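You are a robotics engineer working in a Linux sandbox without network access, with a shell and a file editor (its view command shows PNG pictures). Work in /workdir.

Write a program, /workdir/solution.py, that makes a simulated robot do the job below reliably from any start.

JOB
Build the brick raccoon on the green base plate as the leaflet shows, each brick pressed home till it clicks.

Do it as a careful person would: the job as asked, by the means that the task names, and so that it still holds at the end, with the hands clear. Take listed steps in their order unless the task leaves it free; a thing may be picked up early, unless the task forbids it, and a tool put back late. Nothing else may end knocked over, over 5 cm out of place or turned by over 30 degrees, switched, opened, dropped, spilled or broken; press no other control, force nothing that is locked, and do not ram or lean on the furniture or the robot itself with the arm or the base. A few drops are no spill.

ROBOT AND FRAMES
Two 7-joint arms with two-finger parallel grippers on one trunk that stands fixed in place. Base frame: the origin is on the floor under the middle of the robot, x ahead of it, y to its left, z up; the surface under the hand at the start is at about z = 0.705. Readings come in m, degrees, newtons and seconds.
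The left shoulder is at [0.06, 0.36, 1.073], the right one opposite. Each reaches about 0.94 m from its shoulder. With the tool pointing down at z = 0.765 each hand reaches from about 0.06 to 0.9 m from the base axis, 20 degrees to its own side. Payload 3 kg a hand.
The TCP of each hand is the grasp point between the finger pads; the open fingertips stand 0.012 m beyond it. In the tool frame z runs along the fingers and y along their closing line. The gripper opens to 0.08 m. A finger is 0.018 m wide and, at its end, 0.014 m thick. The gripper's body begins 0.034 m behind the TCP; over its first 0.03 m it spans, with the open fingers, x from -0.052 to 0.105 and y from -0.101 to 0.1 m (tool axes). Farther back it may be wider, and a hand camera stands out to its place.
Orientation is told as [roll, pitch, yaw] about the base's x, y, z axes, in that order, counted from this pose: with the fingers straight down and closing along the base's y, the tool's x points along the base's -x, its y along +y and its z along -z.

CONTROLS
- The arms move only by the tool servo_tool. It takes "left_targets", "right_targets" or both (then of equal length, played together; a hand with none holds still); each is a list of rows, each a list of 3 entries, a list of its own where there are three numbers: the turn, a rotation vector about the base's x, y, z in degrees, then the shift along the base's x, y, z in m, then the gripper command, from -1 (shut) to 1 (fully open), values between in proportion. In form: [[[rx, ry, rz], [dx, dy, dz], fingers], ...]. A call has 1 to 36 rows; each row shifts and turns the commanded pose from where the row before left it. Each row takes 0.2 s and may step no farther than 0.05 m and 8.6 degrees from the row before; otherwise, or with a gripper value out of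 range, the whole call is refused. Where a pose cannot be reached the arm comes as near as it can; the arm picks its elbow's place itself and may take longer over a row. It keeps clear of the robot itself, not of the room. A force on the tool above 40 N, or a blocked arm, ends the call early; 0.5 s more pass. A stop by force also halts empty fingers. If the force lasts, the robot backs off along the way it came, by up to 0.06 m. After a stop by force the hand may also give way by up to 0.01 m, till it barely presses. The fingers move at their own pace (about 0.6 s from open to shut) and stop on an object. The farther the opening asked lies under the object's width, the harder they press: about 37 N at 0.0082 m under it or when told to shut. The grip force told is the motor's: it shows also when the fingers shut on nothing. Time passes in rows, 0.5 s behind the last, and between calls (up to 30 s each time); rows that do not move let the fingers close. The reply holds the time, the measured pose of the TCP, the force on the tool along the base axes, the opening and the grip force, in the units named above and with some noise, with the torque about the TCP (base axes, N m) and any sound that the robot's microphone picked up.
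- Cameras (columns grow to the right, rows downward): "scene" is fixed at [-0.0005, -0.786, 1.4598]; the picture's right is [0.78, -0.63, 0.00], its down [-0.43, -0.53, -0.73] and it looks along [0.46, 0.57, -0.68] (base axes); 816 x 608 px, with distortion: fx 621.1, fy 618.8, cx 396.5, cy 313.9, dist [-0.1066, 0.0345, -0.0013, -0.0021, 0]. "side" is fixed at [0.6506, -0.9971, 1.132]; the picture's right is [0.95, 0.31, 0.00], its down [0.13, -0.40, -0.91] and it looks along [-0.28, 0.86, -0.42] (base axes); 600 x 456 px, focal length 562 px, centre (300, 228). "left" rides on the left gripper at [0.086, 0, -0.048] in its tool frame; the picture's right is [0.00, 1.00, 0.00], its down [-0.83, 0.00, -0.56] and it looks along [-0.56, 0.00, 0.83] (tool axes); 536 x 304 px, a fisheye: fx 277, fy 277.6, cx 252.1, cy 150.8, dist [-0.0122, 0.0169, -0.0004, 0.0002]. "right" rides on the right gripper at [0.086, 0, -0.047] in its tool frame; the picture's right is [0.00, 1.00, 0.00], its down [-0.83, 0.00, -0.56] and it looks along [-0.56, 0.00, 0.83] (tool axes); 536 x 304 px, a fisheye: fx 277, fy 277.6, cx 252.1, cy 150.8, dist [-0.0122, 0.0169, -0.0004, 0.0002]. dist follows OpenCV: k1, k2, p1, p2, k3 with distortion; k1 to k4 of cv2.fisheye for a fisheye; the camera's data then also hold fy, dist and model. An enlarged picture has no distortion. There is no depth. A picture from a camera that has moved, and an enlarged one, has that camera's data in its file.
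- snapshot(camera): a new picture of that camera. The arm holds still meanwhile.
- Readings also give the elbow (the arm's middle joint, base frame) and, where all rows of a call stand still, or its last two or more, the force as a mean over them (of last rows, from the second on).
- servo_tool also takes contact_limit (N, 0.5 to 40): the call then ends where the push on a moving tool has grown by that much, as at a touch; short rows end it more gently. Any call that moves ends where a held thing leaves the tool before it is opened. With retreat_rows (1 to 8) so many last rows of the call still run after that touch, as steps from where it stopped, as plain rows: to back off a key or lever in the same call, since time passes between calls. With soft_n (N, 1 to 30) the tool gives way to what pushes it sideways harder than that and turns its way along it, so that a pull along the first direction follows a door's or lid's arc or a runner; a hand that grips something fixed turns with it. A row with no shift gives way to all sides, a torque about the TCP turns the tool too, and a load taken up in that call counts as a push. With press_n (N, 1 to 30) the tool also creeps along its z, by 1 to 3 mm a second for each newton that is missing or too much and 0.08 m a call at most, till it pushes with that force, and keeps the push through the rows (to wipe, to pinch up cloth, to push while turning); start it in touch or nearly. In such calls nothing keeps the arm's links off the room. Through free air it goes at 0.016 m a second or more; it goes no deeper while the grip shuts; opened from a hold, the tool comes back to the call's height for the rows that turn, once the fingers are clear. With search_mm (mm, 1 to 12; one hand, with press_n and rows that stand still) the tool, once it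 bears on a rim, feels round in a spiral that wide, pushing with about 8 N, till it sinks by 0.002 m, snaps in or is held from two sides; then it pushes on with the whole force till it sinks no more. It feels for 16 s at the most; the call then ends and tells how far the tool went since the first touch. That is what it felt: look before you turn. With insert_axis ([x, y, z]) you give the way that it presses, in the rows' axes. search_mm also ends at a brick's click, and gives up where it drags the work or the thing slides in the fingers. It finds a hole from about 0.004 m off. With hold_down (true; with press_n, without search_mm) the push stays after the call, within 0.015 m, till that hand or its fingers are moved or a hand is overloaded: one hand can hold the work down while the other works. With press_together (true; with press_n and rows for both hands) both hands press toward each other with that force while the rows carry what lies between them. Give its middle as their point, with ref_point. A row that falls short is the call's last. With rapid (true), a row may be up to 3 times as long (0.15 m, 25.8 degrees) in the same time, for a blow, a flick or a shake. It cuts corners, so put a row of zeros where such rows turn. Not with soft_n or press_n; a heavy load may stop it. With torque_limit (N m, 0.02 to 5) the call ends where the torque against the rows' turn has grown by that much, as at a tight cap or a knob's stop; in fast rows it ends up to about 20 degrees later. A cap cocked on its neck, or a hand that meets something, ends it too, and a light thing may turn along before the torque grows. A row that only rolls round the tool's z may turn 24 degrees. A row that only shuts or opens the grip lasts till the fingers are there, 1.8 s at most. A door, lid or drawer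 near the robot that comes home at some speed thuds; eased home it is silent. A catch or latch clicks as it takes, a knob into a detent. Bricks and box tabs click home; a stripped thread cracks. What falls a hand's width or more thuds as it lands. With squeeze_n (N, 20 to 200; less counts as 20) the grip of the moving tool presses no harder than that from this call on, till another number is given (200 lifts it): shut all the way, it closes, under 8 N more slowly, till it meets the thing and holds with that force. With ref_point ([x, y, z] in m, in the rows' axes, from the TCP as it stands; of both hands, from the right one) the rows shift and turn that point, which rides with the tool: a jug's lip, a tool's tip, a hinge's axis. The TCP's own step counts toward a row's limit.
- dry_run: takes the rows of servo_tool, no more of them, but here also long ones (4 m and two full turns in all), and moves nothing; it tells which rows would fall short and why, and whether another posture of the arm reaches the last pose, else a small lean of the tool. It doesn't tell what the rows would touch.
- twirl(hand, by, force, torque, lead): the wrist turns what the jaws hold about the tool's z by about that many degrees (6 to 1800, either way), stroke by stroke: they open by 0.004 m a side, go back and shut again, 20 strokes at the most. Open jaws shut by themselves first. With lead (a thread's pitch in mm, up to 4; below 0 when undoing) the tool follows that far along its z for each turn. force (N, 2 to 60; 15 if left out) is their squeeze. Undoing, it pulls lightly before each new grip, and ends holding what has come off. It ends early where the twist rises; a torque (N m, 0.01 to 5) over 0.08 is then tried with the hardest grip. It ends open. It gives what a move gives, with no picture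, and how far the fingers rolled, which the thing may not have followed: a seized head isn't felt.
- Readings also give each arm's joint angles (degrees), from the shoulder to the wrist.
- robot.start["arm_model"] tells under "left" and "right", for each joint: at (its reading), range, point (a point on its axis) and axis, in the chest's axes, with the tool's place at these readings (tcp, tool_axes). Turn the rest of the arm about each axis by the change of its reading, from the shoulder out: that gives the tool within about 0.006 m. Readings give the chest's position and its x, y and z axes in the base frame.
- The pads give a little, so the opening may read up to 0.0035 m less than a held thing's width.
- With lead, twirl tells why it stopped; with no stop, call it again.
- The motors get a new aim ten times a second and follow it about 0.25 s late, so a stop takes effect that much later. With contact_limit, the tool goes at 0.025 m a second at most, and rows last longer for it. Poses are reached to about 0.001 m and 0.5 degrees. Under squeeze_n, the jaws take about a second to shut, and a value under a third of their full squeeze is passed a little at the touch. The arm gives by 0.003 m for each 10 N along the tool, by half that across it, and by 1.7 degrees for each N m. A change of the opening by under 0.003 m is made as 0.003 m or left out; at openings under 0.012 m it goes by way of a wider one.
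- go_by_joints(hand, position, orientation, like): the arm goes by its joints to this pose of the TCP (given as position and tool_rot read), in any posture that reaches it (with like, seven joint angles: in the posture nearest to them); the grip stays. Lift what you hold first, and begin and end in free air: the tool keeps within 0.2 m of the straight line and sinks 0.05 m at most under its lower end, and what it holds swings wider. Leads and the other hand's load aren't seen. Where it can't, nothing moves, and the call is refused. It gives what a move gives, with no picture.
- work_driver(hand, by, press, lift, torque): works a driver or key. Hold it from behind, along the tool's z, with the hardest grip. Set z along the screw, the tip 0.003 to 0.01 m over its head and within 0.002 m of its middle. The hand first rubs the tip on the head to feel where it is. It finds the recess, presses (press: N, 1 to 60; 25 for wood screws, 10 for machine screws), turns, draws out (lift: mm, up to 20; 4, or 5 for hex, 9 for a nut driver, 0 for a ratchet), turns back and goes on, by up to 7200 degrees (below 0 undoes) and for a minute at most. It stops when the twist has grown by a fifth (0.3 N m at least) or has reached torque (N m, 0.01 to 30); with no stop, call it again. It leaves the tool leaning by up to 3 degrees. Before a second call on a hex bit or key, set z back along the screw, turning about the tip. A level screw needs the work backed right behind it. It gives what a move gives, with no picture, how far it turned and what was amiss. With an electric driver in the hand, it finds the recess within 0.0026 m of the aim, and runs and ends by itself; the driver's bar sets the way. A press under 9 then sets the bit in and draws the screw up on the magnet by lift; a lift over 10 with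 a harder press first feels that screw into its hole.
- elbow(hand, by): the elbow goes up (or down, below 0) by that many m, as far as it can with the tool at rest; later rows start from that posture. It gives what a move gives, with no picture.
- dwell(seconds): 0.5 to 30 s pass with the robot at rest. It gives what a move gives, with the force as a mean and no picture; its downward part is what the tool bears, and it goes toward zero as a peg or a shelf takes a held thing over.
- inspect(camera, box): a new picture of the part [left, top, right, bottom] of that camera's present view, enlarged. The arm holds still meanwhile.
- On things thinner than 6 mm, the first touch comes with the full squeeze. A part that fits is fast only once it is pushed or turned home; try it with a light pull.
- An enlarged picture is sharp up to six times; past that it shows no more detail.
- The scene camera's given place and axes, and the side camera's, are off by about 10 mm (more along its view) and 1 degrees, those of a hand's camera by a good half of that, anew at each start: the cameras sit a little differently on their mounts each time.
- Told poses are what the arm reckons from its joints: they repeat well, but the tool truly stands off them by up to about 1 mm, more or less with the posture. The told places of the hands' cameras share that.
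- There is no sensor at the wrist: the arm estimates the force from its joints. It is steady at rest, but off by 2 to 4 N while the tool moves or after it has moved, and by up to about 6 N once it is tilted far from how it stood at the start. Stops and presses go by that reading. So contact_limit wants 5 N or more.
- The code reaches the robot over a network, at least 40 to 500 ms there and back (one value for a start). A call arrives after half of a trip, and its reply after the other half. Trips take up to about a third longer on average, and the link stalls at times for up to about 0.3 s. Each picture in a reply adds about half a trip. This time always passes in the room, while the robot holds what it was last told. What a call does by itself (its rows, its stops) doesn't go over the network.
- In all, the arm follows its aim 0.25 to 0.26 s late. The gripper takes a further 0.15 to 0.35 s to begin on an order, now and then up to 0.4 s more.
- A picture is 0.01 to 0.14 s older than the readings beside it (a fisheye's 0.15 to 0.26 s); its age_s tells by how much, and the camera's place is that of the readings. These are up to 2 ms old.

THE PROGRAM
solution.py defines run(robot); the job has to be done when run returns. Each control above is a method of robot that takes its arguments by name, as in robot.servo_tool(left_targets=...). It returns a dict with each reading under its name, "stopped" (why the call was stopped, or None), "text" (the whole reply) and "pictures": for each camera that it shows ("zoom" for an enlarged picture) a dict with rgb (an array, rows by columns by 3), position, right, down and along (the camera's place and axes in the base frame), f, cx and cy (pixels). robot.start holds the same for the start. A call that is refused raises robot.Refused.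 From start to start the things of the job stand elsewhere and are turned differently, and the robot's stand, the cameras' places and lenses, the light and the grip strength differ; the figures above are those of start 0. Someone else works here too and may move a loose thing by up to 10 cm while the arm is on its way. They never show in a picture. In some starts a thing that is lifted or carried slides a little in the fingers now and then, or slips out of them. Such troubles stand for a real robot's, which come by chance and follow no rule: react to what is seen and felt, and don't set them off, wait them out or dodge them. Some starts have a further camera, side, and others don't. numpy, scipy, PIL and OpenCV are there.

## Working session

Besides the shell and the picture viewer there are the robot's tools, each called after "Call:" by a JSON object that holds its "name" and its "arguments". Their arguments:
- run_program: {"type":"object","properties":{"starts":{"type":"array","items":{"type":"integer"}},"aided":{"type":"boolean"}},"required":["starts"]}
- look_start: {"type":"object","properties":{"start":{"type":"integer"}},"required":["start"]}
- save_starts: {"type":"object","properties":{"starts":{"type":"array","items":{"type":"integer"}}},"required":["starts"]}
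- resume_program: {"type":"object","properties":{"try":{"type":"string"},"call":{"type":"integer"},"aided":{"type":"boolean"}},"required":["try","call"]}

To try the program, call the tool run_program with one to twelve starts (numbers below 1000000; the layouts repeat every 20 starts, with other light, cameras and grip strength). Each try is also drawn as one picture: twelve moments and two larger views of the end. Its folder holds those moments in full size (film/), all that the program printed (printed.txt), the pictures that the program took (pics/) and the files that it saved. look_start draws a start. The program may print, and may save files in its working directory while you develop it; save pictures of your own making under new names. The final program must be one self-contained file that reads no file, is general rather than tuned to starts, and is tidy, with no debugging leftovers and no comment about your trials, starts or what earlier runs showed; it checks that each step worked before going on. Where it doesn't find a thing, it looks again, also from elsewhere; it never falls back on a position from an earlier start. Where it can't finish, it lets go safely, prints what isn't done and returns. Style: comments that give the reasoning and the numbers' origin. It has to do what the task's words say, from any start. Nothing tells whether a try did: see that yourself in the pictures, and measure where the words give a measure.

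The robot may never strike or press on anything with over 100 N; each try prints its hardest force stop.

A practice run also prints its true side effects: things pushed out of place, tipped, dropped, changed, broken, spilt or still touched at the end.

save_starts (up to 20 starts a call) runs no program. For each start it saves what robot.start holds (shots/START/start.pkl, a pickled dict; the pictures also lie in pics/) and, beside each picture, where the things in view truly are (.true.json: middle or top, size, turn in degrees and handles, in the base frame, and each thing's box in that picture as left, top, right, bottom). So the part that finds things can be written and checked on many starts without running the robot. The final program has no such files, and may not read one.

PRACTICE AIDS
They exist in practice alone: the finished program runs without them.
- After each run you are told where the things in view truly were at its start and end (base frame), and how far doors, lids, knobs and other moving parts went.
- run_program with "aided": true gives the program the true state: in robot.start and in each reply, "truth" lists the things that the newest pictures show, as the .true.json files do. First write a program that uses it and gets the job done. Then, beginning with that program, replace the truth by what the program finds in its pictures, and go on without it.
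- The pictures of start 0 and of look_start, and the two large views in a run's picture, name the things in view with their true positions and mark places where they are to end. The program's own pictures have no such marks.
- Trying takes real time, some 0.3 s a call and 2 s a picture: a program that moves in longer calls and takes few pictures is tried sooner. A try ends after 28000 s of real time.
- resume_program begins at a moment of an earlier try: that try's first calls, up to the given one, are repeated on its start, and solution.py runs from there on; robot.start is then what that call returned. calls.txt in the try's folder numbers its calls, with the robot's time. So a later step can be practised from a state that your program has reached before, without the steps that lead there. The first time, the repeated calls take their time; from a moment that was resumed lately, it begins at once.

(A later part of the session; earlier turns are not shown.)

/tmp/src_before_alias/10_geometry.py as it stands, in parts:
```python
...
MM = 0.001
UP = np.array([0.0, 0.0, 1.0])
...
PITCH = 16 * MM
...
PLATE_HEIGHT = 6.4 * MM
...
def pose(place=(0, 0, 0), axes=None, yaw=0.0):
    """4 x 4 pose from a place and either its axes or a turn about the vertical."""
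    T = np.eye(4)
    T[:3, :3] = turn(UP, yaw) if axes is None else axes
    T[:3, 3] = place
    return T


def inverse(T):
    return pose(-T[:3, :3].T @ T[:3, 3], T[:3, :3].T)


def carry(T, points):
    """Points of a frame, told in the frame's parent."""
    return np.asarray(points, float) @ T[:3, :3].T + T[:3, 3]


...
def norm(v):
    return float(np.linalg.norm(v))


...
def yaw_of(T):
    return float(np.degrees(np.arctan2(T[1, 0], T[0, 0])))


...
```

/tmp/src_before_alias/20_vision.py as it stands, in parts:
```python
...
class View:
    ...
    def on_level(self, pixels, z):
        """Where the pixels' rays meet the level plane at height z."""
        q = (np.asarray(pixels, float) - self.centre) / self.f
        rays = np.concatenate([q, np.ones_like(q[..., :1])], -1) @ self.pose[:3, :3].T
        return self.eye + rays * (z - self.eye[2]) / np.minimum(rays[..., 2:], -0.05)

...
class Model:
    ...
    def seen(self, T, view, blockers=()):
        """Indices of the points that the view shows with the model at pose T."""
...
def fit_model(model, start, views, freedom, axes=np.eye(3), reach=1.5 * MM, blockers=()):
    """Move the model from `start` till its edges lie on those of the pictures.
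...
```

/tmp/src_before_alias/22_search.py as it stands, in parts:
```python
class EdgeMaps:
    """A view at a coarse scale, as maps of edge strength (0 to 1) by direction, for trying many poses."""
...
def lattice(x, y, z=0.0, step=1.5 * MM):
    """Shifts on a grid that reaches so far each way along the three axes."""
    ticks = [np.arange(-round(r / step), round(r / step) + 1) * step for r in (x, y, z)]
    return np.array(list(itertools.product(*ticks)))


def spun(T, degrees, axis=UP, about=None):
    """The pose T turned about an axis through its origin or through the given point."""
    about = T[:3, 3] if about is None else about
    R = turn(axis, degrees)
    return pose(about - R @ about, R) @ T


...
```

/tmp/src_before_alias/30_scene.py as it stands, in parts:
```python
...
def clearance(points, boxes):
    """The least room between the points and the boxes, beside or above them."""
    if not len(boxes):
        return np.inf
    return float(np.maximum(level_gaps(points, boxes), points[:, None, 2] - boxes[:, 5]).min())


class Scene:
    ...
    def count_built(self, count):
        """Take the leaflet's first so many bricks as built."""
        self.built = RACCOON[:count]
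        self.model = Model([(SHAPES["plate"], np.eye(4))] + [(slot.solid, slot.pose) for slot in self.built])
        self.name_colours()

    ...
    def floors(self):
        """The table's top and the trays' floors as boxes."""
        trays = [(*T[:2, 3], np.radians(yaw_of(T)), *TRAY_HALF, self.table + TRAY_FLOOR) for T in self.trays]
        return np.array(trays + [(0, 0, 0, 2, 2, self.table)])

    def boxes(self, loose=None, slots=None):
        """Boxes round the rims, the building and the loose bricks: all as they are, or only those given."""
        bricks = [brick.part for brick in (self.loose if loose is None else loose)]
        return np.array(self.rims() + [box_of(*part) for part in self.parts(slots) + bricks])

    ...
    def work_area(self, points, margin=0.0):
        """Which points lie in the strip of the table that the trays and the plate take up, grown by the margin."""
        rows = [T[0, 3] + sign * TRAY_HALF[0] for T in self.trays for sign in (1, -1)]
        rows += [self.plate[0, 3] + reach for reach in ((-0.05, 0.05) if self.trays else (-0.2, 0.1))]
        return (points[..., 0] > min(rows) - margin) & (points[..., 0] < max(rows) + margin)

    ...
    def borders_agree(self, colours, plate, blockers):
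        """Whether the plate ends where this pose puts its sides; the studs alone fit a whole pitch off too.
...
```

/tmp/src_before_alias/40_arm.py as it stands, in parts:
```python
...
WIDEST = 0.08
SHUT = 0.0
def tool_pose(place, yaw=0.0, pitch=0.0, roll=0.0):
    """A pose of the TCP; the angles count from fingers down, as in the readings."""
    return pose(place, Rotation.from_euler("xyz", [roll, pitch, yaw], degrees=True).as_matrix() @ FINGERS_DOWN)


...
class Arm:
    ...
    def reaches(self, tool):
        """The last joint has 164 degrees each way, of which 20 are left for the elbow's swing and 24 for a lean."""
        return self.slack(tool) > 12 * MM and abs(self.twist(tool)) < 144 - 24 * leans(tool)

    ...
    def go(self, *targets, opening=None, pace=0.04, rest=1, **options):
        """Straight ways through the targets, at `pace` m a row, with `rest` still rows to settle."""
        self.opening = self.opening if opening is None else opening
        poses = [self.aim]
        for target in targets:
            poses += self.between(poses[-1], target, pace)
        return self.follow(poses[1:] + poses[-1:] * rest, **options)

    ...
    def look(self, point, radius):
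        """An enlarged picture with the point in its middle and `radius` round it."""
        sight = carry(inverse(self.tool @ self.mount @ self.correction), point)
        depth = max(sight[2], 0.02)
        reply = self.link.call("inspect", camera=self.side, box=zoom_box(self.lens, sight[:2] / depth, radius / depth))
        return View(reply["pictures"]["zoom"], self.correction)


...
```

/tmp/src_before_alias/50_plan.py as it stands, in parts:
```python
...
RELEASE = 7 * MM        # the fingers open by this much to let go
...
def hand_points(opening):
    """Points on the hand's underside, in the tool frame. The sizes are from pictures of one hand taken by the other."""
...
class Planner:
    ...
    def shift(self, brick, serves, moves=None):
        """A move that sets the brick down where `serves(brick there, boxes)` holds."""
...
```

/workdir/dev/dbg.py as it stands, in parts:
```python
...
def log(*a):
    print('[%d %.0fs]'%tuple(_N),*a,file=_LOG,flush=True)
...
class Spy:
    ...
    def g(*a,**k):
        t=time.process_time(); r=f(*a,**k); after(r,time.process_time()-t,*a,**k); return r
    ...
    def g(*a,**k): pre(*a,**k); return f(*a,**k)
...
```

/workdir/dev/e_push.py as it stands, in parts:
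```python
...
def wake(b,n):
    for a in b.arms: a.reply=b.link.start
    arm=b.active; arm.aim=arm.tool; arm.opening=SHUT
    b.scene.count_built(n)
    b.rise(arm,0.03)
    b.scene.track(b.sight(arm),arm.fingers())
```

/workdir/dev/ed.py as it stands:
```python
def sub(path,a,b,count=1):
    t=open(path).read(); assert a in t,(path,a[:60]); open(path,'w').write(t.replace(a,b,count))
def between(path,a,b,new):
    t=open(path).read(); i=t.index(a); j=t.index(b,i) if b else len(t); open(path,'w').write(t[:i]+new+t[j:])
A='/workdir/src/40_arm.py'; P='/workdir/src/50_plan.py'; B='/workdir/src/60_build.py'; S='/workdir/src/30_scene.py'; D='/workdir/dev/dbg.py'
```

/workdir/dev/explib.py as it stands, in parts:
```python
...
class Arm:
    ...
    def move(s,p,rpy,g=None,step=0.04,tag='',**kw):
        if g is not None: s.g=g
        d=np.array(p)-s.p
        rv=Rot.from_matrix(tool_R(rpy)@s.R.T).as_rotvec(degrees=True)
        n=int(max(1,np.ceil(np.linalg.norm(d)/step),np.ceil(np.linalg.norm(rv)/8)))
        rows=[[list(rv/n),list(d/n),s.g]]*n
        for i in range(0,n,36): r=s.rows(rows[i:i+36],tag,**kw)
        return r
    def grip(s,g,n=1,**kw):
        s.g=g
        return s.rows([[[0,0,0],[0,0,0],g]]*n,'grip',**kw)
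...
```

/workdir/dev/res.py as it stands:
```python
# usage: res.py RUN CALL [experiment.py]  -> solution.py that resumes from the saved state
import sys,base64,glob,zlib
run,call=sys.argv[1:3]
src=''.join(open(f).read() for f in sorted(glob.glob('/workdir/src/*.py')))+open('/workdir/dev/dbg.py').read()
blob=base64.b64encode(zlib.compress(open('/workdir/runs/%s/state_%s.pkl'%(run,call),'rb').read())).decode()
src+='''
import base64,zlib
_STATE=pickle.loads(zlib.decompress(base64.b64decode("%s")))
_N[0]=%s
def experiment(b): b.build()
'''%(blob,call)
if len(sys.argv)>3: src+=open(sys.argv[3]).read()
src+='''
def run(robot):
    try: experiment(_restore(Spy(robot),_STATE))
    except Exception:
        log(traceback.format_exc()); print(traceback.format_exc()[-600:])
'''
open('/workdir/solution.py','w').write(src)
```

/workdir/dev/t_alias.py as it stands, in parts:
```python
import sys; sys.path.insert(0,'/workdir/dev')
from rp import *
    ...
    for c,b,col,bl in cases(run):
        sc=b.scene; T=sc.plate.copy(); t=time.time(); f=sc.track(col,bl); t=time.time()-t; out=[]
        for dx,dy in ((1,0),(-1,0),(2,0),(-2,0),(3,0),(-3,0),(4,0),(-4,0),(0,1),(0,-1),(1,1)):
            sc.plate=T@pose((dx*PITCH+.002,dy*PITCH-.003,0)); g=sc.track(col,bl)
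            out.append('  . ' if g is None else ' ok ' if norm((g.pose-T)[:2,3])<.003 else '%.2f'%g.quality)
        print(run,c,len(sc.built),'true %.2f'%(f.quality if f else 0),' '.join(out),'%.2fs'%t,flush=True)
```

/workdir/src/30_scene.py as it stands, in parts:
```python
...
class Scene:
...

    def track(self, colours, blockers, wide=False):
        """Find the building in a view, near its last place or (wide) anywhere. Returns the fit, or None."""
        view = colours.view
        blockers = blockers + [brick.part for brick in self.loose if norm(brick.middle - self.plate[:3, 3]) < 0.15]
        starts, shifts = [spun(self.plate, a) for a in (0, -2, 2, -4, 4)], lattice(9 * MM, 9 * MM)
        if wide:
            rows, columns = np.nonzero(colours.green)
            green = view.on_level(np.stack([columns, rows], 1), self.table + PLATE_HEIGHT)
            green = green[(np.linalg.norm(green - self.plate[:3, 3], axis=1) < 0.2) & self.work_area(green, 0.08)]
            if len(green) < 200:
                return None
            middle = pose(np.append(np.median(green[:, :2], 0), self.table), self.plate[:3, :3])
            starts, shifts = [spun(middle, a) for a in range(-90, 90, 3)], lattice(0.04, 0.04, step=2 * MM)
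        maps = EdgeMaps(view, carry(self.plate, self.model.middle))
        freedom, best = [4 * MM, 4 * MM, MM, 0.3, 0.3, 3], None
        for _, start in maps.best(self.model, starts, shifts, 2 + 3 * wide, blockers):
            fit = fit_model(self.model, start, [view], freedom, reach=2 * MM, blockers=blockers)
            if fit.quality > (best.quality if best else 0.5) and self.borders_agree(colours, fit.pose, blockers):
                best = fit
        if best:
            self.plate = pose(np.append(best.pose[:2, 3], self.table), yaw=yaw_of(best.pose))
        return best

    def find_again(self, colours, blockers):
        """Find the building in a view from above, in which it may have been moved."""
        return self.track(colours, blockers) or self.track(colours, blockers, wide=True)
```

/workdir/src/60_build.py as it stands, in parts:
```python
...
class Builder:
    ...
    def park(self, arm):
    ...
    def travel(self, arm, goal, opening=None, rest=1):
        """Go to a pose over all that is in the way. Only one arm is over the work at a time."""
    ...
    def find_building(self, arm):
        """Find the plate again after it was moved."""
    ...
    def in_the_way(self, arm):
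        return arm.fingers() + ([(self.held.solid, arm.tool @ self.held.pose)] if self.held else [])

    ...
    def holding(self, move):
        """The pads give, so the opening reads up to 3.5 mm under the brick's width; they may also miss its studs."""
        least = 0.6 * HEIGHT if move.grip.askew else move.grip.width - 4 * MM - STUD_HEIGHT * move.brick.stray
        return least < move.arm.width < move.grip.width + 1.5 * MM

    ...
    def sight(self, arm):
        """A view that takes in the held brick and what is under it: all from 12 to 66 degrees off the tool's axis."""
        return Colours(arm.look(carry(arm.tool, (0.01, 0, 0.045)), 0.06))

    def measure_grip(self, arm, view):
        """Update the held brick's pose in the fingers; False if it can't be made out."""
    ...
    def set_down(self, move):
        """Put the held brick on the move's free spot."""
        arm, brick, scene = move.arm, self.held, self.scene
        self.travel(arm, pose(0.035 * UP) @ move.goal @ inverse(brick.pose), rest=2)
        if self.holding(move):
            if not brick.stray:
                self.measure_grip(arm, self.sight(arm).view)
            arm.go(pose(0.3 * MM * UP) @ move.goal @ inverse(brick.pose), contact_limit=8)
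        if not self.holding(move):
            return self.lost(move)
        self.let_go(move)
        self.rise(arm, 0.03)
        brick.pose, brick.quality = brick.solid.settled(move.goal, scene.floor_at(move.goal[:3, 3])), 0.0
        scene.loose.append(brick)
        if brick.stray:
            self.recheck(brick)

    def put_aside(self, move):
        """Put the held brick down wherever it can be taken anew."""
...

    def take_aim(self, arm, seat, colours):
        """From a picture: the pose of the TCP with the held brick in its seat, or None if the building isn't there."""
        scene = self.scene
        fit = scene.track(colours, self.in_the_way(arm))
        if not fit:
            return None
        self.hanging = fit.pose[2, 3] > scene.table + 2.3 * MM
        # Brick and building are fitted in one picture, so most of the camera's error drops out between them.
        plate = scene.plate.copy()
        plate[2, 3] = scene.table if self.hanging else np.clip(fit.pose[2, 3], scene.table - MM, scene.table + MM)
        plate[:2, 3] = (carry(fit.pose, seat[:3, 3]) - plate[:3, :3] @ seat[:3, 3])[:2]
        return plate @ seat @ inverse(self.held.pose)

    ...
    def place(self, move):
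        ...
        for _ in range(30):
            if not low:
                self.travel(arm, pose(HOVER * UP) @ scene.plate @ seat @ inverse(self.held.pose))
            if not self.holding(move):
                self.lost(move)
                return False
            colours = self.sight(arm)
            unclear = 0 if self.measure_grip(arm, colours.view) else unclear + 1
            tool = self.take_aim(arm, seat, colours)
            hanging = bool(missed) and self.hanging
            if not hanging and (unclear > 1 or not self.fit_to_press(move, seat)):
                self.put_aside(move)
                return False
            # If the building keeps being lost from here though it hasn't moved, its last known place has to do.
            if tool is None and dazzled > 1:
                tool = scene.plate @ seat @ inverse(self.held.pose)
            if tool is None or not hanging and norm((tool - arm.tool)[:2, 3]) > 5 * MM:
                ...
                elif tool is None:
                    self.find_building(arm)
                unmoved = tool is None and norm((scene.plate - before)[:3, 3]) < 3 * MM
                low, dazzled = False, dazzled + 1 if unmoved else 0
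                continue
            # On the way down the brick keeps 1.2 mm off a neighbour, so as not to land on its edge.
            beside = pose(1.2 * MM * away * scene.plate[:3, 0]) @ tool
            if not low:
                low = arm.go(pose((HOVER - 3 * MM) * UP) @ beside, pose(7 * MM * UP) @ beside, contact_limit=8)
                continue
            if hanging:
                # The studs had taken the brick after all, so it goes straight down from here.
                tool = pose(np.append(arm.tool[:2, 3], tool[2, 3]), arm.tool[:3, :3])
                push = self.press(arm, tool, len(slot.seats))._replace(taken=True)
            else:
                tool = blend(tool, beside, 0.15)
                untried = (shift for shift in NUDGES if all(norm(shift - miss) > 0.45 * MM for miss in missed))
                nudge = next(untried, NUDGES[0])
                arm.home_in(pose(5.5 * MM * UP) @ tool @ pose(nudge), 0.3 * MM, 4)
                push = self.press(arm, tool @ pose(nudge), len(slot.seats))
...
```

```bash
cd /workdir && cat > /tmp/e.py <<'E'
import sys; sys.path.insert(0,'/workdir/dev')
from ed import *
sub(B,'''        if self.holding(move):
            if not brick.stray:
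                self.measure_grip(arm, self.sight(arm).view)
            arm.go(''','''        if self.holding(move):
            if not brick.stray and self.measure_grip(arm, self.sight(arm).view):
                hand = carry(move.goal @ inverse(brick.pose), hand_points(move.grip.width + RELEASE))
                if clearance(hand, scene.boxes()) < 0:
                    return self.put_aside(move)     # it has slid so that the hand has no room here
            arm.go(''')
sub(B,'''    def take_aim(self, arm, seat, colours):
        """From a picture: the pose of the TCP with the held brick in its seat, or None if the building isn't there."""
        scene = self.scene
        fit = scene.track(colours, self.in_the_way(arm))
        if not fit:
            return None
''','''    def take_aim(self, arm, seat, colours, wary):
        """From a picture: the pose of the TCP with the held brick in its seat, or None if the building isn't there.

        wary: whether it may have been moved since it was last seen.
        """
        scene, blockers = self.scene, self.in_the_way(arm)
        fit = scene.track(colours, blockers)
        if not fit or wary and scene.rivalled(fit, colours, blockers):
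            return None
''')
sub(B,"tool = self.take_aim(arm, seat, colours)","tool = self.take_aim(arm, seat, colours, wary=not low and not dazzled)")
sub(B,'''pose(7 * MM * UP) @ beside, contact_limit=8)
                continue''','''pose(7 * MM * UP) @ beside, contact_limit=8)
                if not low:
                    self.find_building(arm)     # something is in the way, so it may not stand as it seemed to
                continue''')
sub(S,'''        freedom, best = [4 * MM, 4 * MM, MM, 0.3, 0.3, 3], None
        for _, start in maps.best(self.model, starts, shifts, 2 + 3 * wide, blockers):
            fit = fit_model(self.model, start, [view], freedom, reach=2 * MM, blockers=blockers)
            if fit.quality > (best.quality if best else 0.5) and self.borders_agree(colours, fit.pose, blockers):
                best = fit
        if best:
            self.plate = pose(np.append(best.pose[:2, 3], self.table), yaw=yaw_of(best.pose))
        return best
''','''XXX''')
between(S,'    def track(self, colours','    def find_again','''    def best_fit(self, colours, blockers, starts, shifts, count):
        """The best fit of the building from so many of the starts, each with its best shift; None if none is good."""
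        blockers = blockers + [brick.part for brick in self.loose if norm(brick.middle - self.plate[:3, 3]) < 0.15]
        maps = EdgeMaps(colours.view, carry(self.plate, self.model.middle))
        freedom, best = [4 * MM, 4 * MM, MM, 0.3, 0.3, 3], None
        for _, start in maps.best(self.model, starts, shifts, count, blockers):
            fit = fit_model(self.model, start, [colours.view], freedom, reach=2 * MM, blockers=blockers)
            if fit.quality > (best.quality if best else 0.5) and self.borders_agree(colours, fit.pose, blockers):
                best = fit
        return best

    def track(self, colours, blockers, wide=False):
        """Find the building in a view, near its last place or (wide) anywhere. Returns the fit, or None."""
        starts, shifts = [spun(self.plate, a) for a in (0, -2, 2, -4, 4)], lattice(9 * MM, 9 * MM)
        if wide:
            rows, columns = np.nonzero(colours.green)
            green = colours.view.on_level(np.stack([columns, rows], 1), self.table + PLATE_HEIGHT)
            green = green[(np.linalg.norm(green - self.plate[:3, 3], axis=1) < 0.2) & self.work_area(green, 0.08)]
            if len(green) < 200:
                return None
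            middle = pose(np.append(np.median(green[:, :2], 0), self.table), self.plate[:3, :3])
            starts, shifts = [spun(middle, a) for a in range(-90, 90, 3)], lattice(0.04, 0.04, step=2 * MM)
        fit = self.best_fit(colours, blockers, starts, shifts, 2 + 3 * wide)
        if fit:
            self.plate = pose(np.append(fit.pose[:2, 3], self.table), yaw=yaw_of(fit.pose))
        return fit

    def rivalled(self, fit, colours, blockers):
        """Whether the building fits better whole pitches along; from close by, the plate's ends hardly show."""
        starts = [fit.pose @ pose((count * PITCH, 0, 0)) for count in range(-6, 7) if count]
        rival = self.best_fit(colours, blockers, starts, lattice(1.5 * MM, 1.5 * MM), 2)
        return rival is not None and rival.quality > fit.quality + 0.01

''')
E
python /tmp/e.py; cd dev; python - <<'E'
t=open('t_alias.py').read()
t=t.replace("else '%.2f'%g.quality)","else ' rv ' if sc.rivalled(g,col,bl) else '%.2f'%g.quality)").replace("f=sc.track(col,bl); t=","f=sc.track(col,bl); rv=f and sc.rivalled(f,col,bl); t=").replace("'%.2fs'%t,","'%.2fs'%t,'FALSE' if rv else '',")
open('t_alias.py','w').write(t)
E
(python t_alias.py 051_start331 051_start332 > /tmp/a1.txt &  python t_alias.py 051_start333 051_start334 > /tmp/a2.txt; wait); cat /tmp/a1.txt /tmp/a2.txt > /tmp/a.txt;  grep -E "true [0-9.]+ .* 0\.[0-9][0-9] |FALSE" /tmp/a.txt; wc -l /tmp/a.txt; grep -o " rv " /tmp/a.txt | wc -l; grep -c "contact_limit': 8} pos" ../runs/05*/log.txt | grep -v ":0"
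```

```text
051_start331 67 1 true 0.85 0.88   .  0.89   .   rv    .   rv    .    .    .    .  0.34s FALSE
051_start331 111 3 true 0.84   .   rv   rv   rv   rv   rv   rv  0.85  ok    .    .  0.44s FALSE
051_start331 388 14 true 0.75  rv  0.75   .   rv    .   rv    .   rv   ok    .    .  0.99s 
051_start332 77 1 true 0.81  rv    .   rv    .    .    .    .    .  0.75   .   rv  0.31s 
051_start332 130 3 true 0.83  rv   rv   rv   rv   rv   rv  0.84   .    .    .    .  0.38s FALSE
051_start333 45 0 true 0.88   .    .    .    .    .   rv    .   rv  0.76   .    .  0.30s 
051_start333 114 3 true 0.80  rv   rv   rv   rv   rv   rv  0.83   .   ok    .   rv  0.37s FALSE
051_start334 111 3 true 0.81  rv   rv   rv   rv   rv   rv  0.83   .    .    .   rv  0.58s FALSE
77 /tmp/a.txt
291
../runs/050_start322/log.txt:1
../runs/050_start325/log.txt:1
../runs/051_start331/log.txt:4
```

```bash
cd /workdir && cat > /tmp/e.py <<'E'
import sys; sys.path.insert(0,'/workdir/dev')
from ed import *
sub(S,'''whole pitches along; from close by, the plate's ends hardly show."""
        starts = [fit.pose @ pose((count * PITCH, 0, 0)) for count in range(-6, 7) if count]''','''whole pitches off; from close by, the plate's ends hardly show."""
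        starts = [fit.pose @ pose(shift) for shift in lattice(6 * PITCH, PITCH, step=PITCH) if shift.any()]''')
E
python /tmp/e.py
cat > dev/e_seams.py <<'E'
exec(open('/workdir/dev/e_push.py').read()) if False else None
def seams(b,tag):
    sc=b.scene
    for side in (1,-1):
      for zc in (0.045,0.105):
        point=carry(sc.plate,(-PITCH,0,zc)); best=None
        for arm in b.arms:
          for pitch in (-40,-30,-20,-10):
            for dy in (0,20,-20,40,-40):
                # camera looks toward the tool's -x; the heading puts it on this side of the wall
                tool=tool_pose((0,0,0),yaw_of(sc.plate)+90*side+dy,pitch); cam=tool@arm.mount
                tool=pose(point-0.2*cam[:3,2]-cam[:3,3])@tool
                pts=carry(tool,hand_points(WIDEST))
                if arm.reaches(tool) and clearance(pts,np.vstack([sc.boxes(),sc.clutter,sc.floors()]))>0.012:
                    c=pitch+abs(dy)/3
                    if best is None or c<best[0]: best=(c,arm,tool,pitch,dy)
        if best is None: log('no view',side,zc); continue
        _,arm,tool,pitch,dy=best
        ok=b.travel(arm,tool,WIDEST,rest=3)
        v=arm.look(point,0.06); cv2.imwrite('%s_%d_%d.png'%(tag,side,zc*1000),v.rgb[...,::-1].astype(np.uint8)); log('view',side,zc,arm.side,pitch,dy,ok,v.pose[2,2])
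        for x in (-3,1):
            v=arm.look(carry(sc.plate,(x*PITCH,0,zc)),0.035); cv2.imwrite('%s_%d_%d_x%d.png'%(tag,side,zc*1000,x),v.rgb[...,::-1].astype(np.uint8))
def experiment(b):
    wake(b,18)
    seams(b,'s')
    b.park(b.active)
E
cat dev/e_push.py > /tmp/exp.py; tail -n +2 dev/e_seams.py >> /tmp/exp.py
python - <<'E'
t=open('/tmp/exp.py').read().replace("    b.scene.count_built(n)\n","    b.scene.count_built(n); b.scene.plate=pose((0.6707,0.0268,b.scene.table),yaw=150.0); b.active=arm=b.arms[1]; arm.aim=arm.tool; arm.opening=SHUT\n")
open('/tmp/exp.py','w').write(t)
E
python dev/res.py 051_start330 441 /tmp/exp.py
```

```text
(no output)
```

Call:
{"name": "resume_program", "arguments": {"try": "051_start330", "call": 502}}

```text
start 330: the program ran to its end; ended at 879 s after 21 calls; force stops 1, the hardest at 40 N; side effects: none; picture: runs/052_start330/film.png
truly, at the start (base frame, m): green base plate middle [0.659, 0.022, 0.71], turned 153.0 degrees; black two-by-three brick middle [0.64, -0.253, 0.722], turned -91.0 degrees; black two-by-three brick middle [0.618, -0.379, 0.722], turned 5.0 degrees; grey two-by-two brick middle [0.579, 0.271, 0.722], turned 87.0 degrees; grey two-by-six brick middle [0.511, -0.214, 0.722], turned 89.0 degrees; black two-by-two brick middle [0.426, 0.331, 0.717], turned -90.0 degrees; grey two-by-two brick middle [0.566, 0.486, 0.717], turned 2.0 degrees; white two-by-two brick middle [0.52, -0.063, 0.717], turned -42.0 degrees; grey two-by-two brick middle [0.642, -0.32, 0.722], turned -159.0 degrees; grey two-by-two brick middle [0.641, -0.178, 0.722], turned -94.0 degrees; grey two-by-two sloped brick middle [0.479, 0.523, 0.717], turned -45.0 degrees; white two-by-two brick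 middle [0.435, 0.14, 0.717], turned 50.0 degrees; grey two-by-two sloped brick middle [0.543, -0.378, 0.722], turned -84.0 degrees; black two-by-two sloped brick middle [0.573, -0.309, 0.722], turned 94.0 degrees; white two-by-six brick middle [0.642, 0.241, 0.722], turned -89.0 degrees; black two-by-two brick middle [0.509, -0.301, 0.722], turned -100.0 degrees
truly, at the end (base frame, m): green base plate middle [0.67, 0.026, 0.71], turned 150.0 degrees; black two-by-three brick middle [0.716, 0.009, 0.723], turned 60.0 degrees; black two-by-three brick middle [0.66, 0.041, 0.723], turned 60.0 degrees; grey two-by-two brick middle [0.615, 0.058, 0.761], turned 150.0 degrees; grey two-by-six brick middle [0.684, 0.018, 0.838], turned 150.0 degrees; black two-by-two brick middle [0.615, 0.058, 0.742], turned -120.0 degrees; grey two-by-two brick middle [0.656, 0.034, 0.761], turned -30.0 degrees; white two-by-two brick middle [0.684, 0.018, 0.761], turned 60.0 degrees; grey two-by-two brick middle [0.684, 0.018, 0.819], turned -30.0 degrees; grey two-by-two brick middle [0.712, 0.002, 0.761], turned -30.0 degrees; grey two-by-two sloped brick middle [0.656, 0.034, 0.781], turned 150.0 degrees; white two-by-two brick middle [0.684, 0.018, 0.781], turned 150.0 degrees; grey two-by-two sloped brick middle [0.712, 0.002, 0.781], turned -30.0 degrees; black two-by-two sloped brick middle [0.573, -0.309, 0.722], turned 94.0 degrees; white two-by-six brick middle [0.684, 0.018, 0.8], turned -30.0 degrees; black two-by-two brick middle [0.712, 0.003, 0.819], turned -30.0 degrees
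```

```bash
cd /workdir && cat runs/052_start330/log.txt | cut -c1-200; ls runs/052_start330/; python - <<'E'
import cv2,glob,numpy as np
fs=sorted(f for f in glob.glob('runs/052_start330/s_*.png') if '_x' not in f); print(fs)
ims=[cv2.resize(cv2.imread(f),(800,800)) for f in fs]
while len(ims)<4: ims.append(ims[0]*0)
im=np.vstack([np.hstack(ims[:2]),np.hstack(ims[2:4])]); cv2.imwrite('view/a.png',(255*(im/255)**0.7).astype(np.uint8))
E
```

```text
[443 842s]   track {} ('q 0.77', '(0.6708 0.0270 0.7054 y150.0)', 'tilt', [0.03, -0.28], 'last 0.82') cpu 0.9
[446 854s] view 1 0.045 left -40 40 True -0.27000086450641375
[450 858s] view 1 0.105 left -40 40 True -0.2701738164319372
[455 870s] view -1 0.045 right -40 0 True -0.2798543616087509
[459 874s] view -1 0.105 right -40 0 True -0.27962544590851324
calls.txt
film
film.png
log.txt
pics
printed.txt
s_-1_105.png
s_-1_105_x-3.png
s_-1_105_x1.png
s_-1_45.png
s_-1_45_x-3.png
s_-1_45_x1.png
s_1_105.png
s_1_105_x-3.png
s_1_105_x1.png
s_1_45.png
s_1_45_x-3.png
s_1_45_x1.png
solution.py
verbose.txt
['runs/052_start330/s_-1_105.png', 'runs/052_start330/s_-1_45.png', 'runs/052_start330/s_1_105.png', 'runs/052_start330/s_1_45.png']
```

View /workdir/view/a.png

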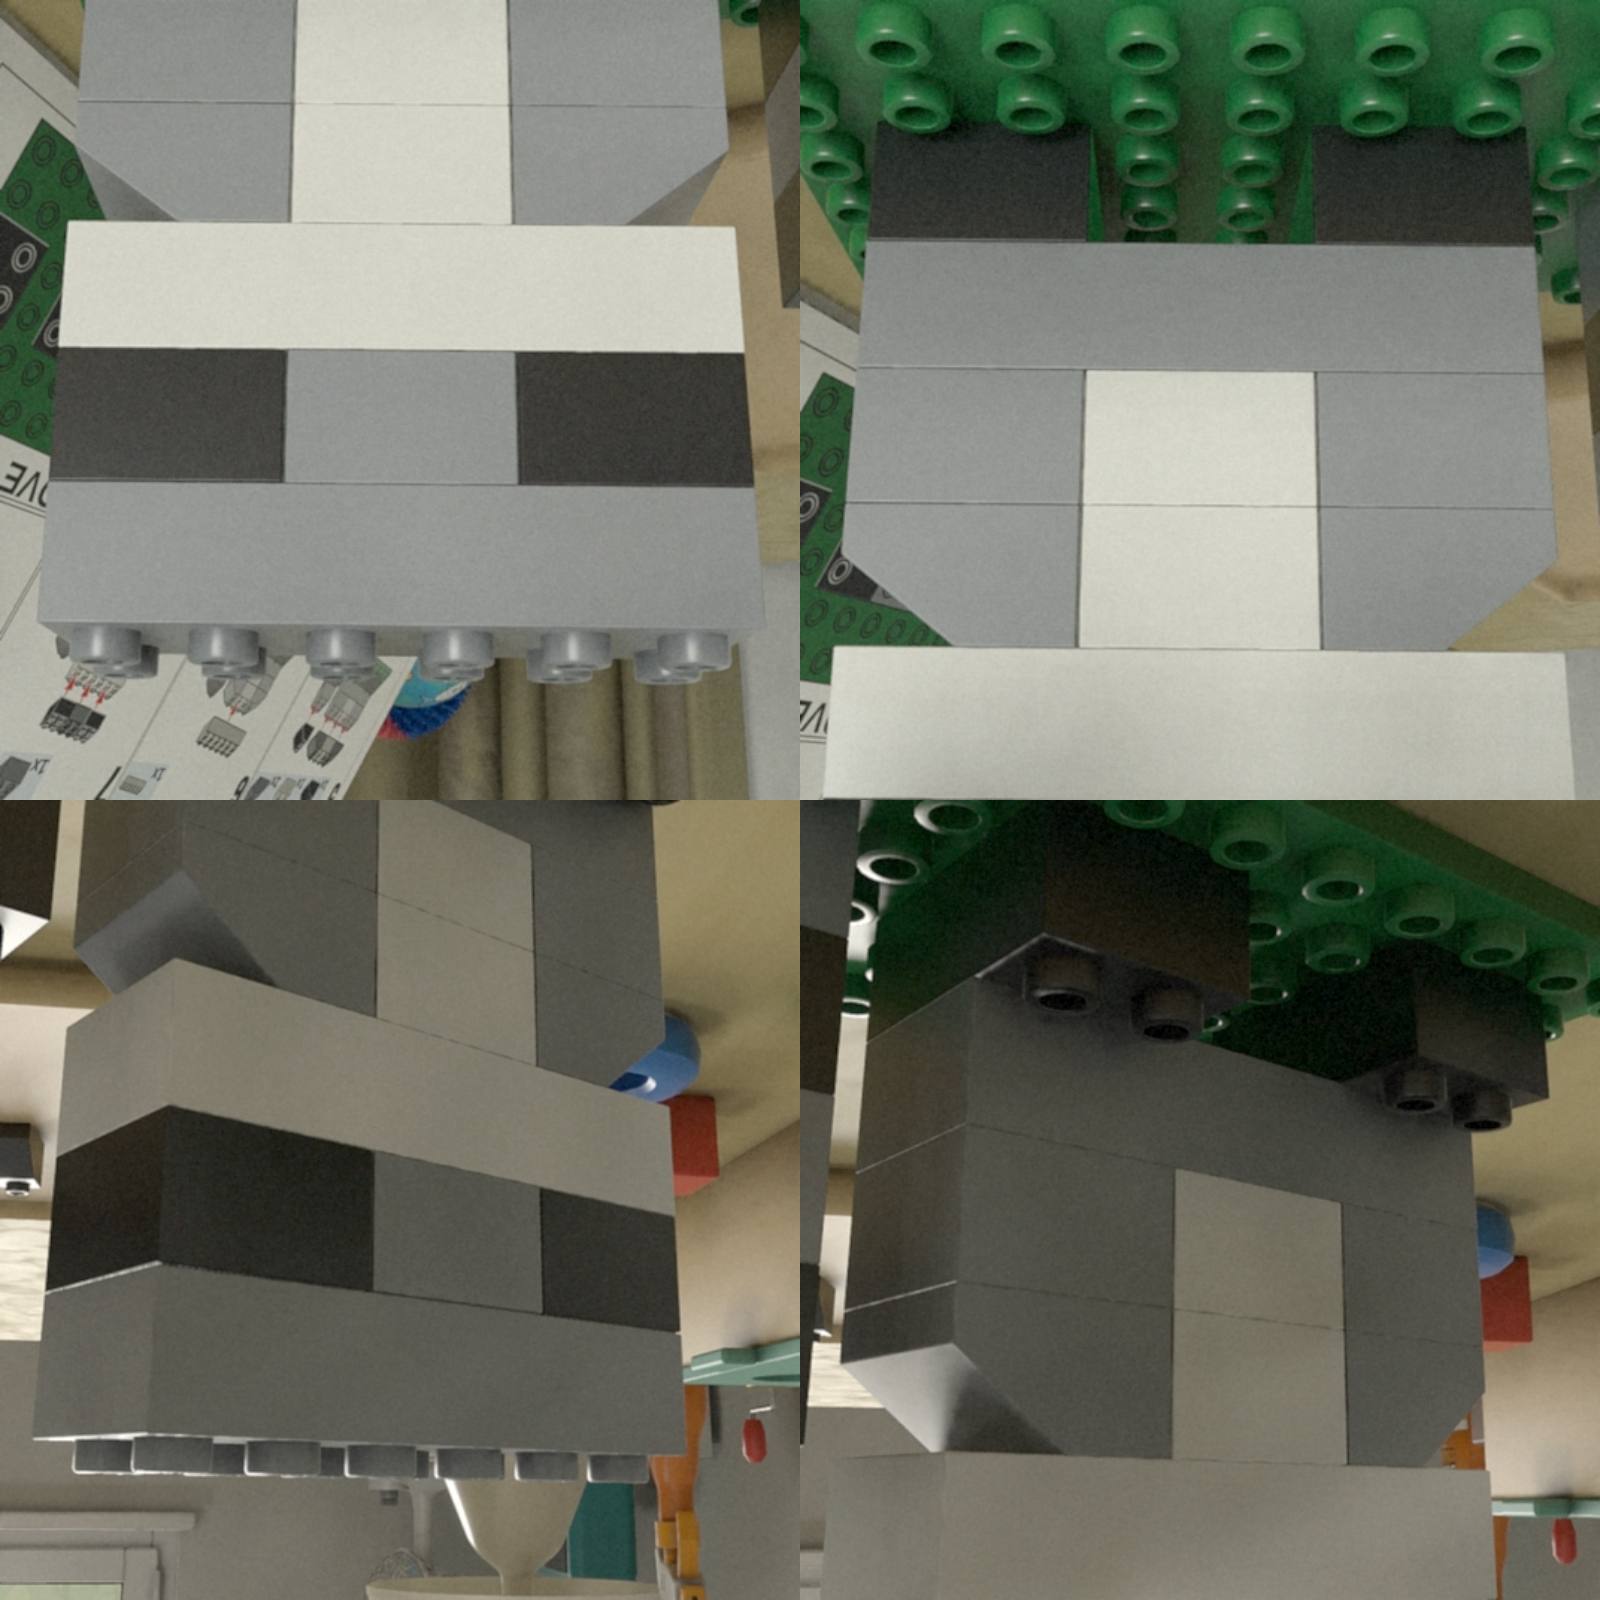

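```bash
cd /workdir && python - <<'E'
import cv2,glob,numpy as np
fs=['runs/052_start330/s_-1_105_x-3.png','runs/052_start330/s_-1_105_x1.png','runs/052_start330/s_1_105_x1.png','runs/052_start330/s_1_105_x-3.png']
ims=[cv2.resize(cv2.imread(f),(900,900),interpolation=cv2.INTER_CUBIC)[::-1,::-1] for f in fs]
print(cv2.imread(fs[0]).shape)
im=np.vstack([np.hstack(ims[:2]),np.hstack(ims[2:4])]); cv2.imwrite('view/a.png',(255*(im/255)**0.7).astype(np.uint8))
E
```

```text
(536, 536, 3)
```

View /workdir/view/a.png

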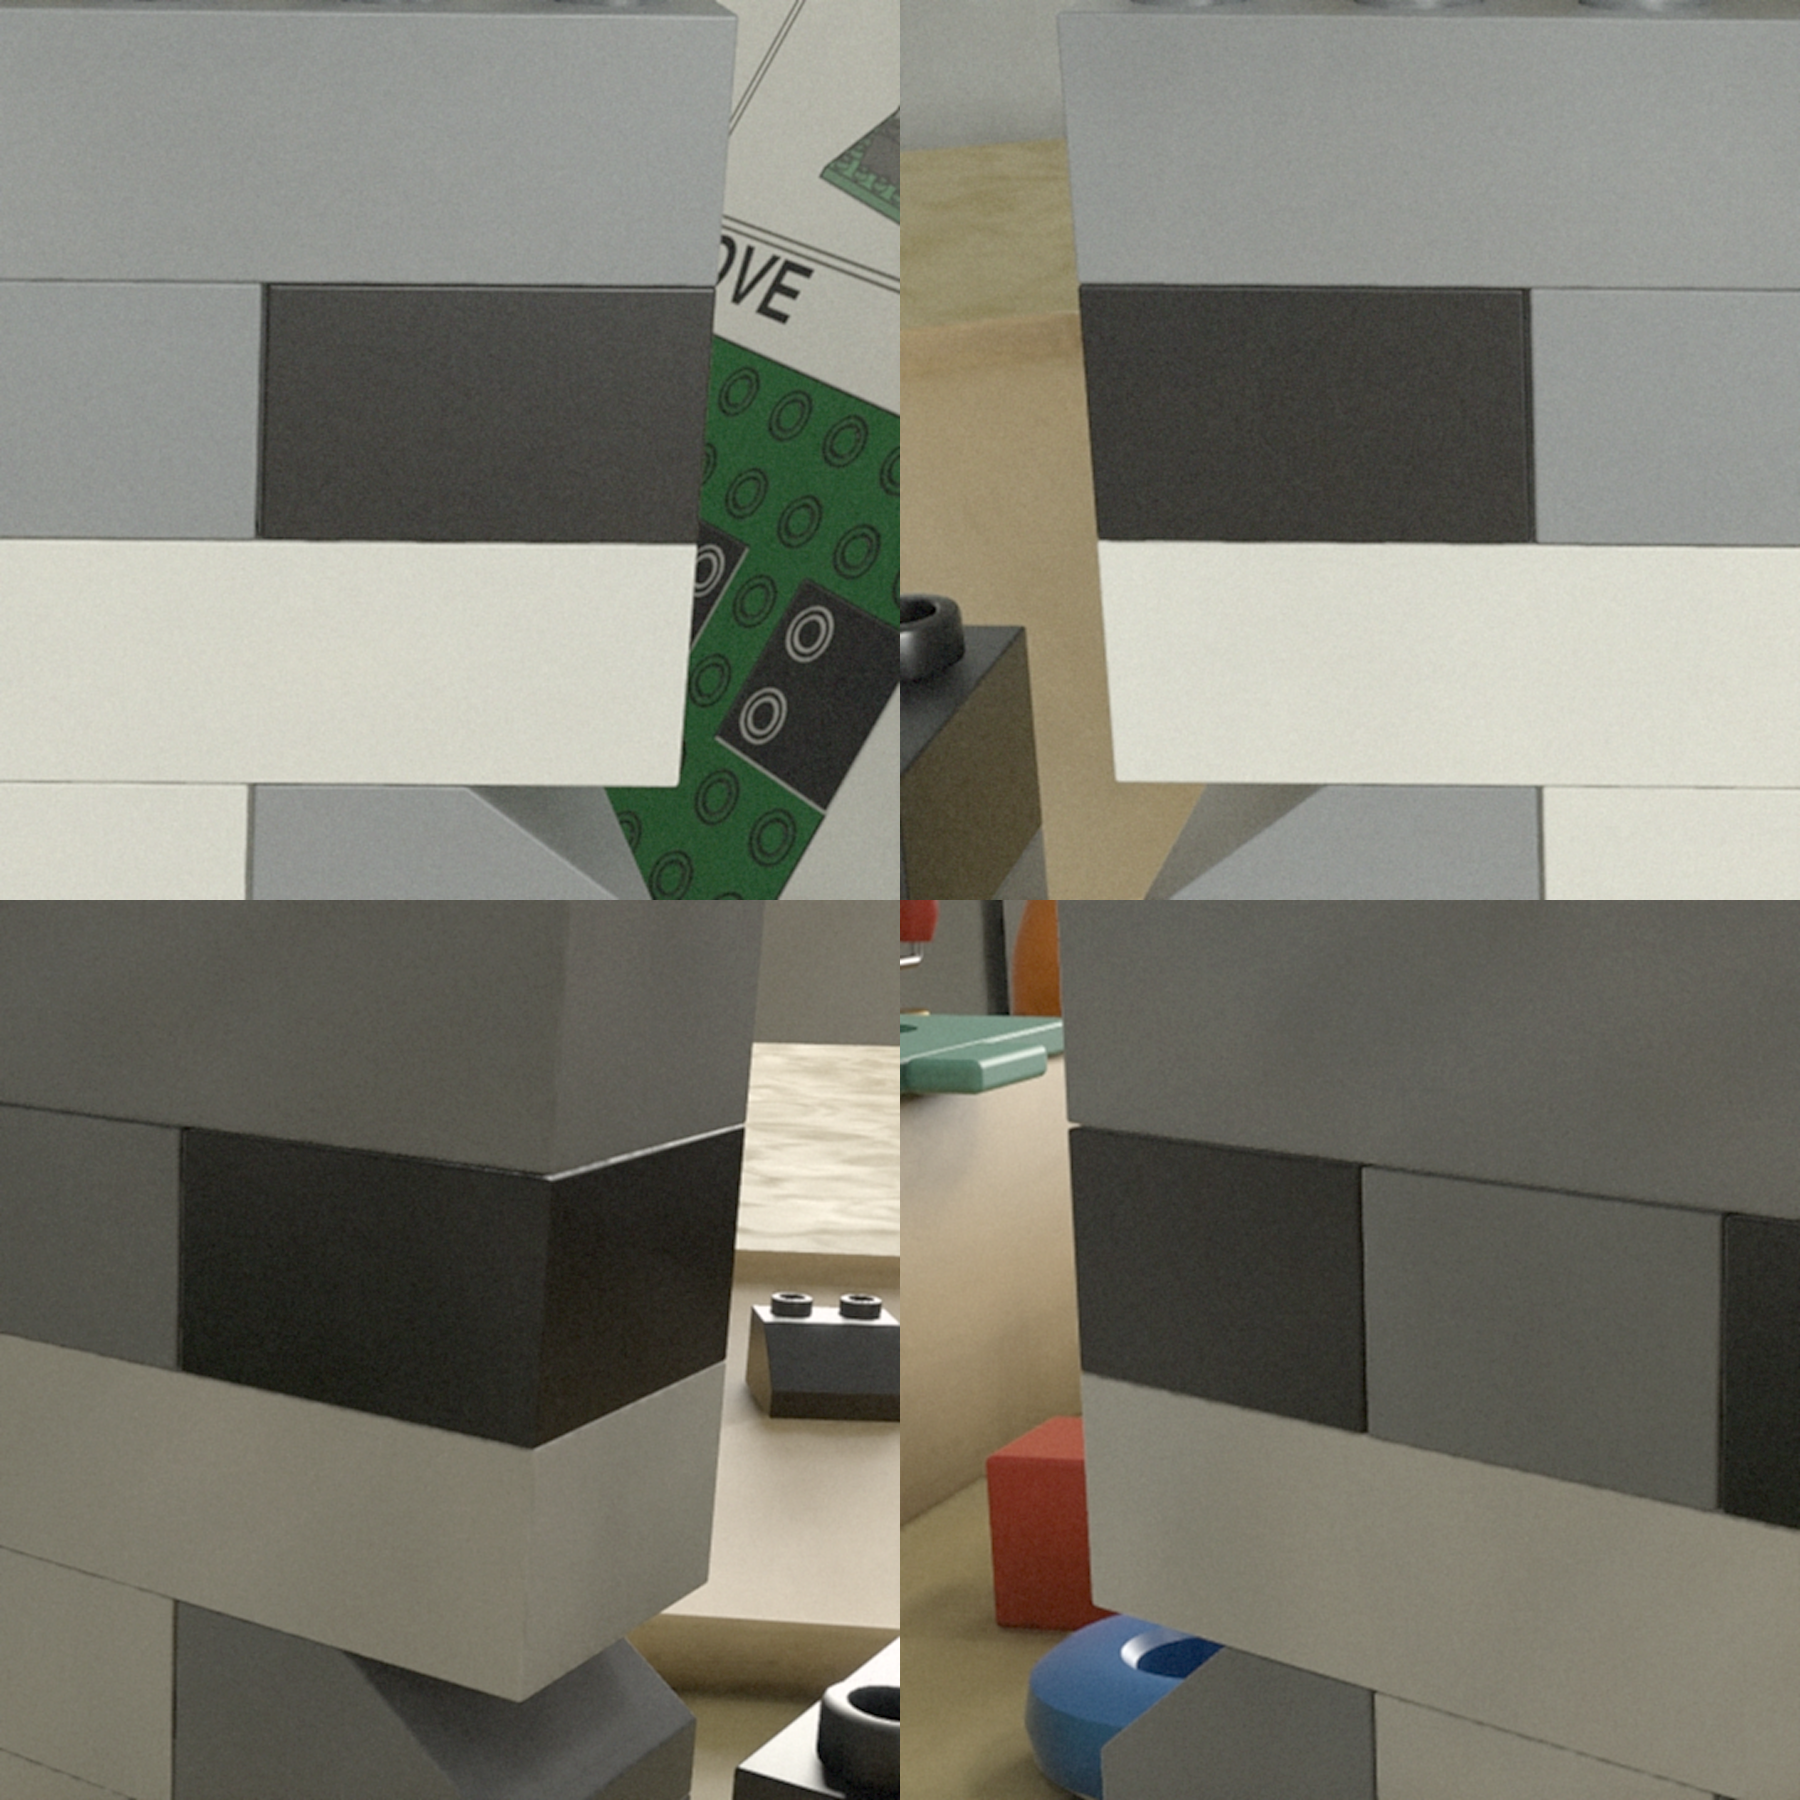

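```bash
cd /workdir && for spec in "051_start331 356 380" "050_start322 462 500" "041_start309 410 430" "042_start316 196 215" "042_start314 545 575"; do set -- $spec; echo "== $1"; awk -F'[][ ]' -v a=$2 -v b=$3 '$2>=a && $2<=b' runs/$1/log.txt | grep -E "PRESS|THUMB|heard|FIRM|FILL|finish" | cut -c1-210; awk -F'[][ ]' -v a=$2 -v b=$3 '$2>=a && $2<=b {printf "%s:J%s ",$2,$NF}' runs/$1/verbose.txt; echo; done
```

```text
== 051_start331
[361 646s]   servo left 3 {} pos [0.7011, -0.0015, 0.8124] F [-1.3, 0.1, 8.7] w 0.0309 heard: pop
[363 648s]   PRESS False BLOCKED 2x6 at (-0.6 0.2) 4.5|9 4.5|8 4.5|2 drift (-0.5 0.1)
[377 664s]   PRESS True taken 2x6 at (0.0 -0.3) 3.7|6 3.6|9 3.6|14 3.5|17 3.4|20 2.7|21 0.3|22 0.4|1 drift (0.2 -1.1)
[380 667s]   finish True joined 14 built 14 
[380 667s] == FILL step 7: grey 2x2 at stud -1
357:J13 358:J13 359:J13 360:J13 361:J12 362:J12 363:J12 364:J12 366:J12 367:J12 368:J12 369:J12 370:J13 371:J13 372:J13 373:J13 374:J13 375:J13 376:J14 377:J14 378:J14 379:J14 
== 050_start322
[467 806s]   servo left 3 {} pos [0.5919, -0.0022, 0.8522] F [-2.6, 1.4, 6.6] w 0.0307 heard: pop
[469 808s]   PRESS False BLOCKED 2x6 at (-0.0 0.2) 3.7|7 3.7|6 3.7|-0 drift (-0.0 0.3)
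[480 821s]   PRESS True taken 2x6 at (-0.1 0.0) 4.8|7 4.7|10 4.6|16 4.5|19 4.4|23 4.1|26 4.0|30 1.3|26 1.3|0 drift (0.2 0.4)
[483 823s]   finish True joined 17 built 18 DOUBT
[496 841s]   PRESS True taken None at (-0.3 0.5) 0.1|1 -1.6|1 -1.6|6 -1.6|10 -1.6|13 -1.7|16 -1.7|20 -1.7|25 -1.7|29 -1.7|31 -1.7|32 -1.7|1 drift (-0.3 0.4)
[497 842s]   THUMB step 8: grey 2x6 at stud -1 True
[497 842s] FIRM done 18 18
[497 842s] == FILL step 9: black slope at stud -3
463:J17 464:J17 465:J17 466:J17 467:J16 468:J16 469:J16 470:J16 472:J16 473:J16 474:J17 475:J17 476:J17 477:J17 478:J17 479:J17 480:J17 481:J17 482:J17 484:J17 485:J17 486:J17 487:J17 488:J17 489:J17 490:J17 491:J17 492:J17 493:J17 494:J17 495:J18 496:J18 497:J18 498:J18 499:J18 
== 041_start309
[414 795s]   servo right 3 {} pos [0.6646, 0.081, 0.792] F [-2.1, -1.1, 5.8] w 0.0309 heard: pop
[416 797s]   PRESS False BLOCKED slope at (0.7 0.2) 3.3|6 3.3|6 3.3|1 drift (0.8 0.2)
[422 803s]   PRESS True taken slope at (0.1 -0.2) 4.3|7 3.9|11 1.1|10 1.1|2 drift (0.3 -0.4)
[425 805s]   finish True joined 12 built 12 
[425 805s] == FILL step 5: black slope at stud +4
410:J11 411:J11 412:J11 413:J11 414:J10 415:J10 416:J10 417:J10 419:J10 420:J11 421:J12 422:J12 423:J12 424:J12 426:J12 428:J12 429:J12 430:J12 
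== 042_start316
[201 423s]   servo left 2 {} pos [0.7623, 0.1729, 0.7534] F [-4.5, 0.1, 11.3] w 0.0308 heard: pop
[203 425s]   PRESS False taken 2x2 at (0.0 0.3) 3.4|7 2.8|11 2.8|6 2.8|2 drift (0.6 0.8)
[211 435s]   PRESS True taken None at (-0.4 -0.5) 2.6|7 2.6|10 0.8|11 0.8|2 drift (-0.0 0.2)
[212 436s]   THUMB step 3: black 2x2 at stud +4 True
[213 436s]   finish True joined 4 built 5 DOUBT
197:J4 199:J4 200:J4 201:J3 202:J3 203:J3 204:J3 205:J3 207:J3 208:J3 209:J3 210:J4 211:J4 212:J4 214:J4 215:J4 
== 042_start314
[552 1017s]   PRESS False taken None at (-0.3 -0.1) 0.1|2 -0.7|5 -0.6|9 -0.7|12 -0.7|15 -0.7|17 -1.0|20 -1.0|23 -0.9|4 -0.9|4 drift (0.1 0.2)
[560 1029s]   servo right 2 {} pos [0.7151, 0.0224, 0.8626] F [-1.4, -0.8, 18.0] w 0.0 heard: pop
[562 1032s]   PRESS False taken None at (0.3 0.6) -0.3|2 -0.8|4 -0.8|8 -0.9|11 -0.9|16 -1.0|18 -0.9|3 -0.9|2 drift (0.3 0.6)
[575 1051s]   PRESS False taken None at (0.4 0.5) -0.2|2 -1.0|4 -1.0|8 -1.0|11 -1.0|15 -1.0|17 -1.1|20 -1.1|23 -1.1|26 -1.0|3 -1.0|3 drift (0.5 0.4)
545:J17 546:J17 547:J17 548:J17 549:J17 550:J17 551:J17 552:J17 553:J17 554:J17 555:J17 556:J17 557:J17 558:J17 559:J17 560:J16 561:J16 562:J16 563:J16 564:J16 565:J16 566:J16 567:J16 568:J16 569:J16 570:J16 571:J16 572:J16 573:J16 574:J16 575:J16 
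```

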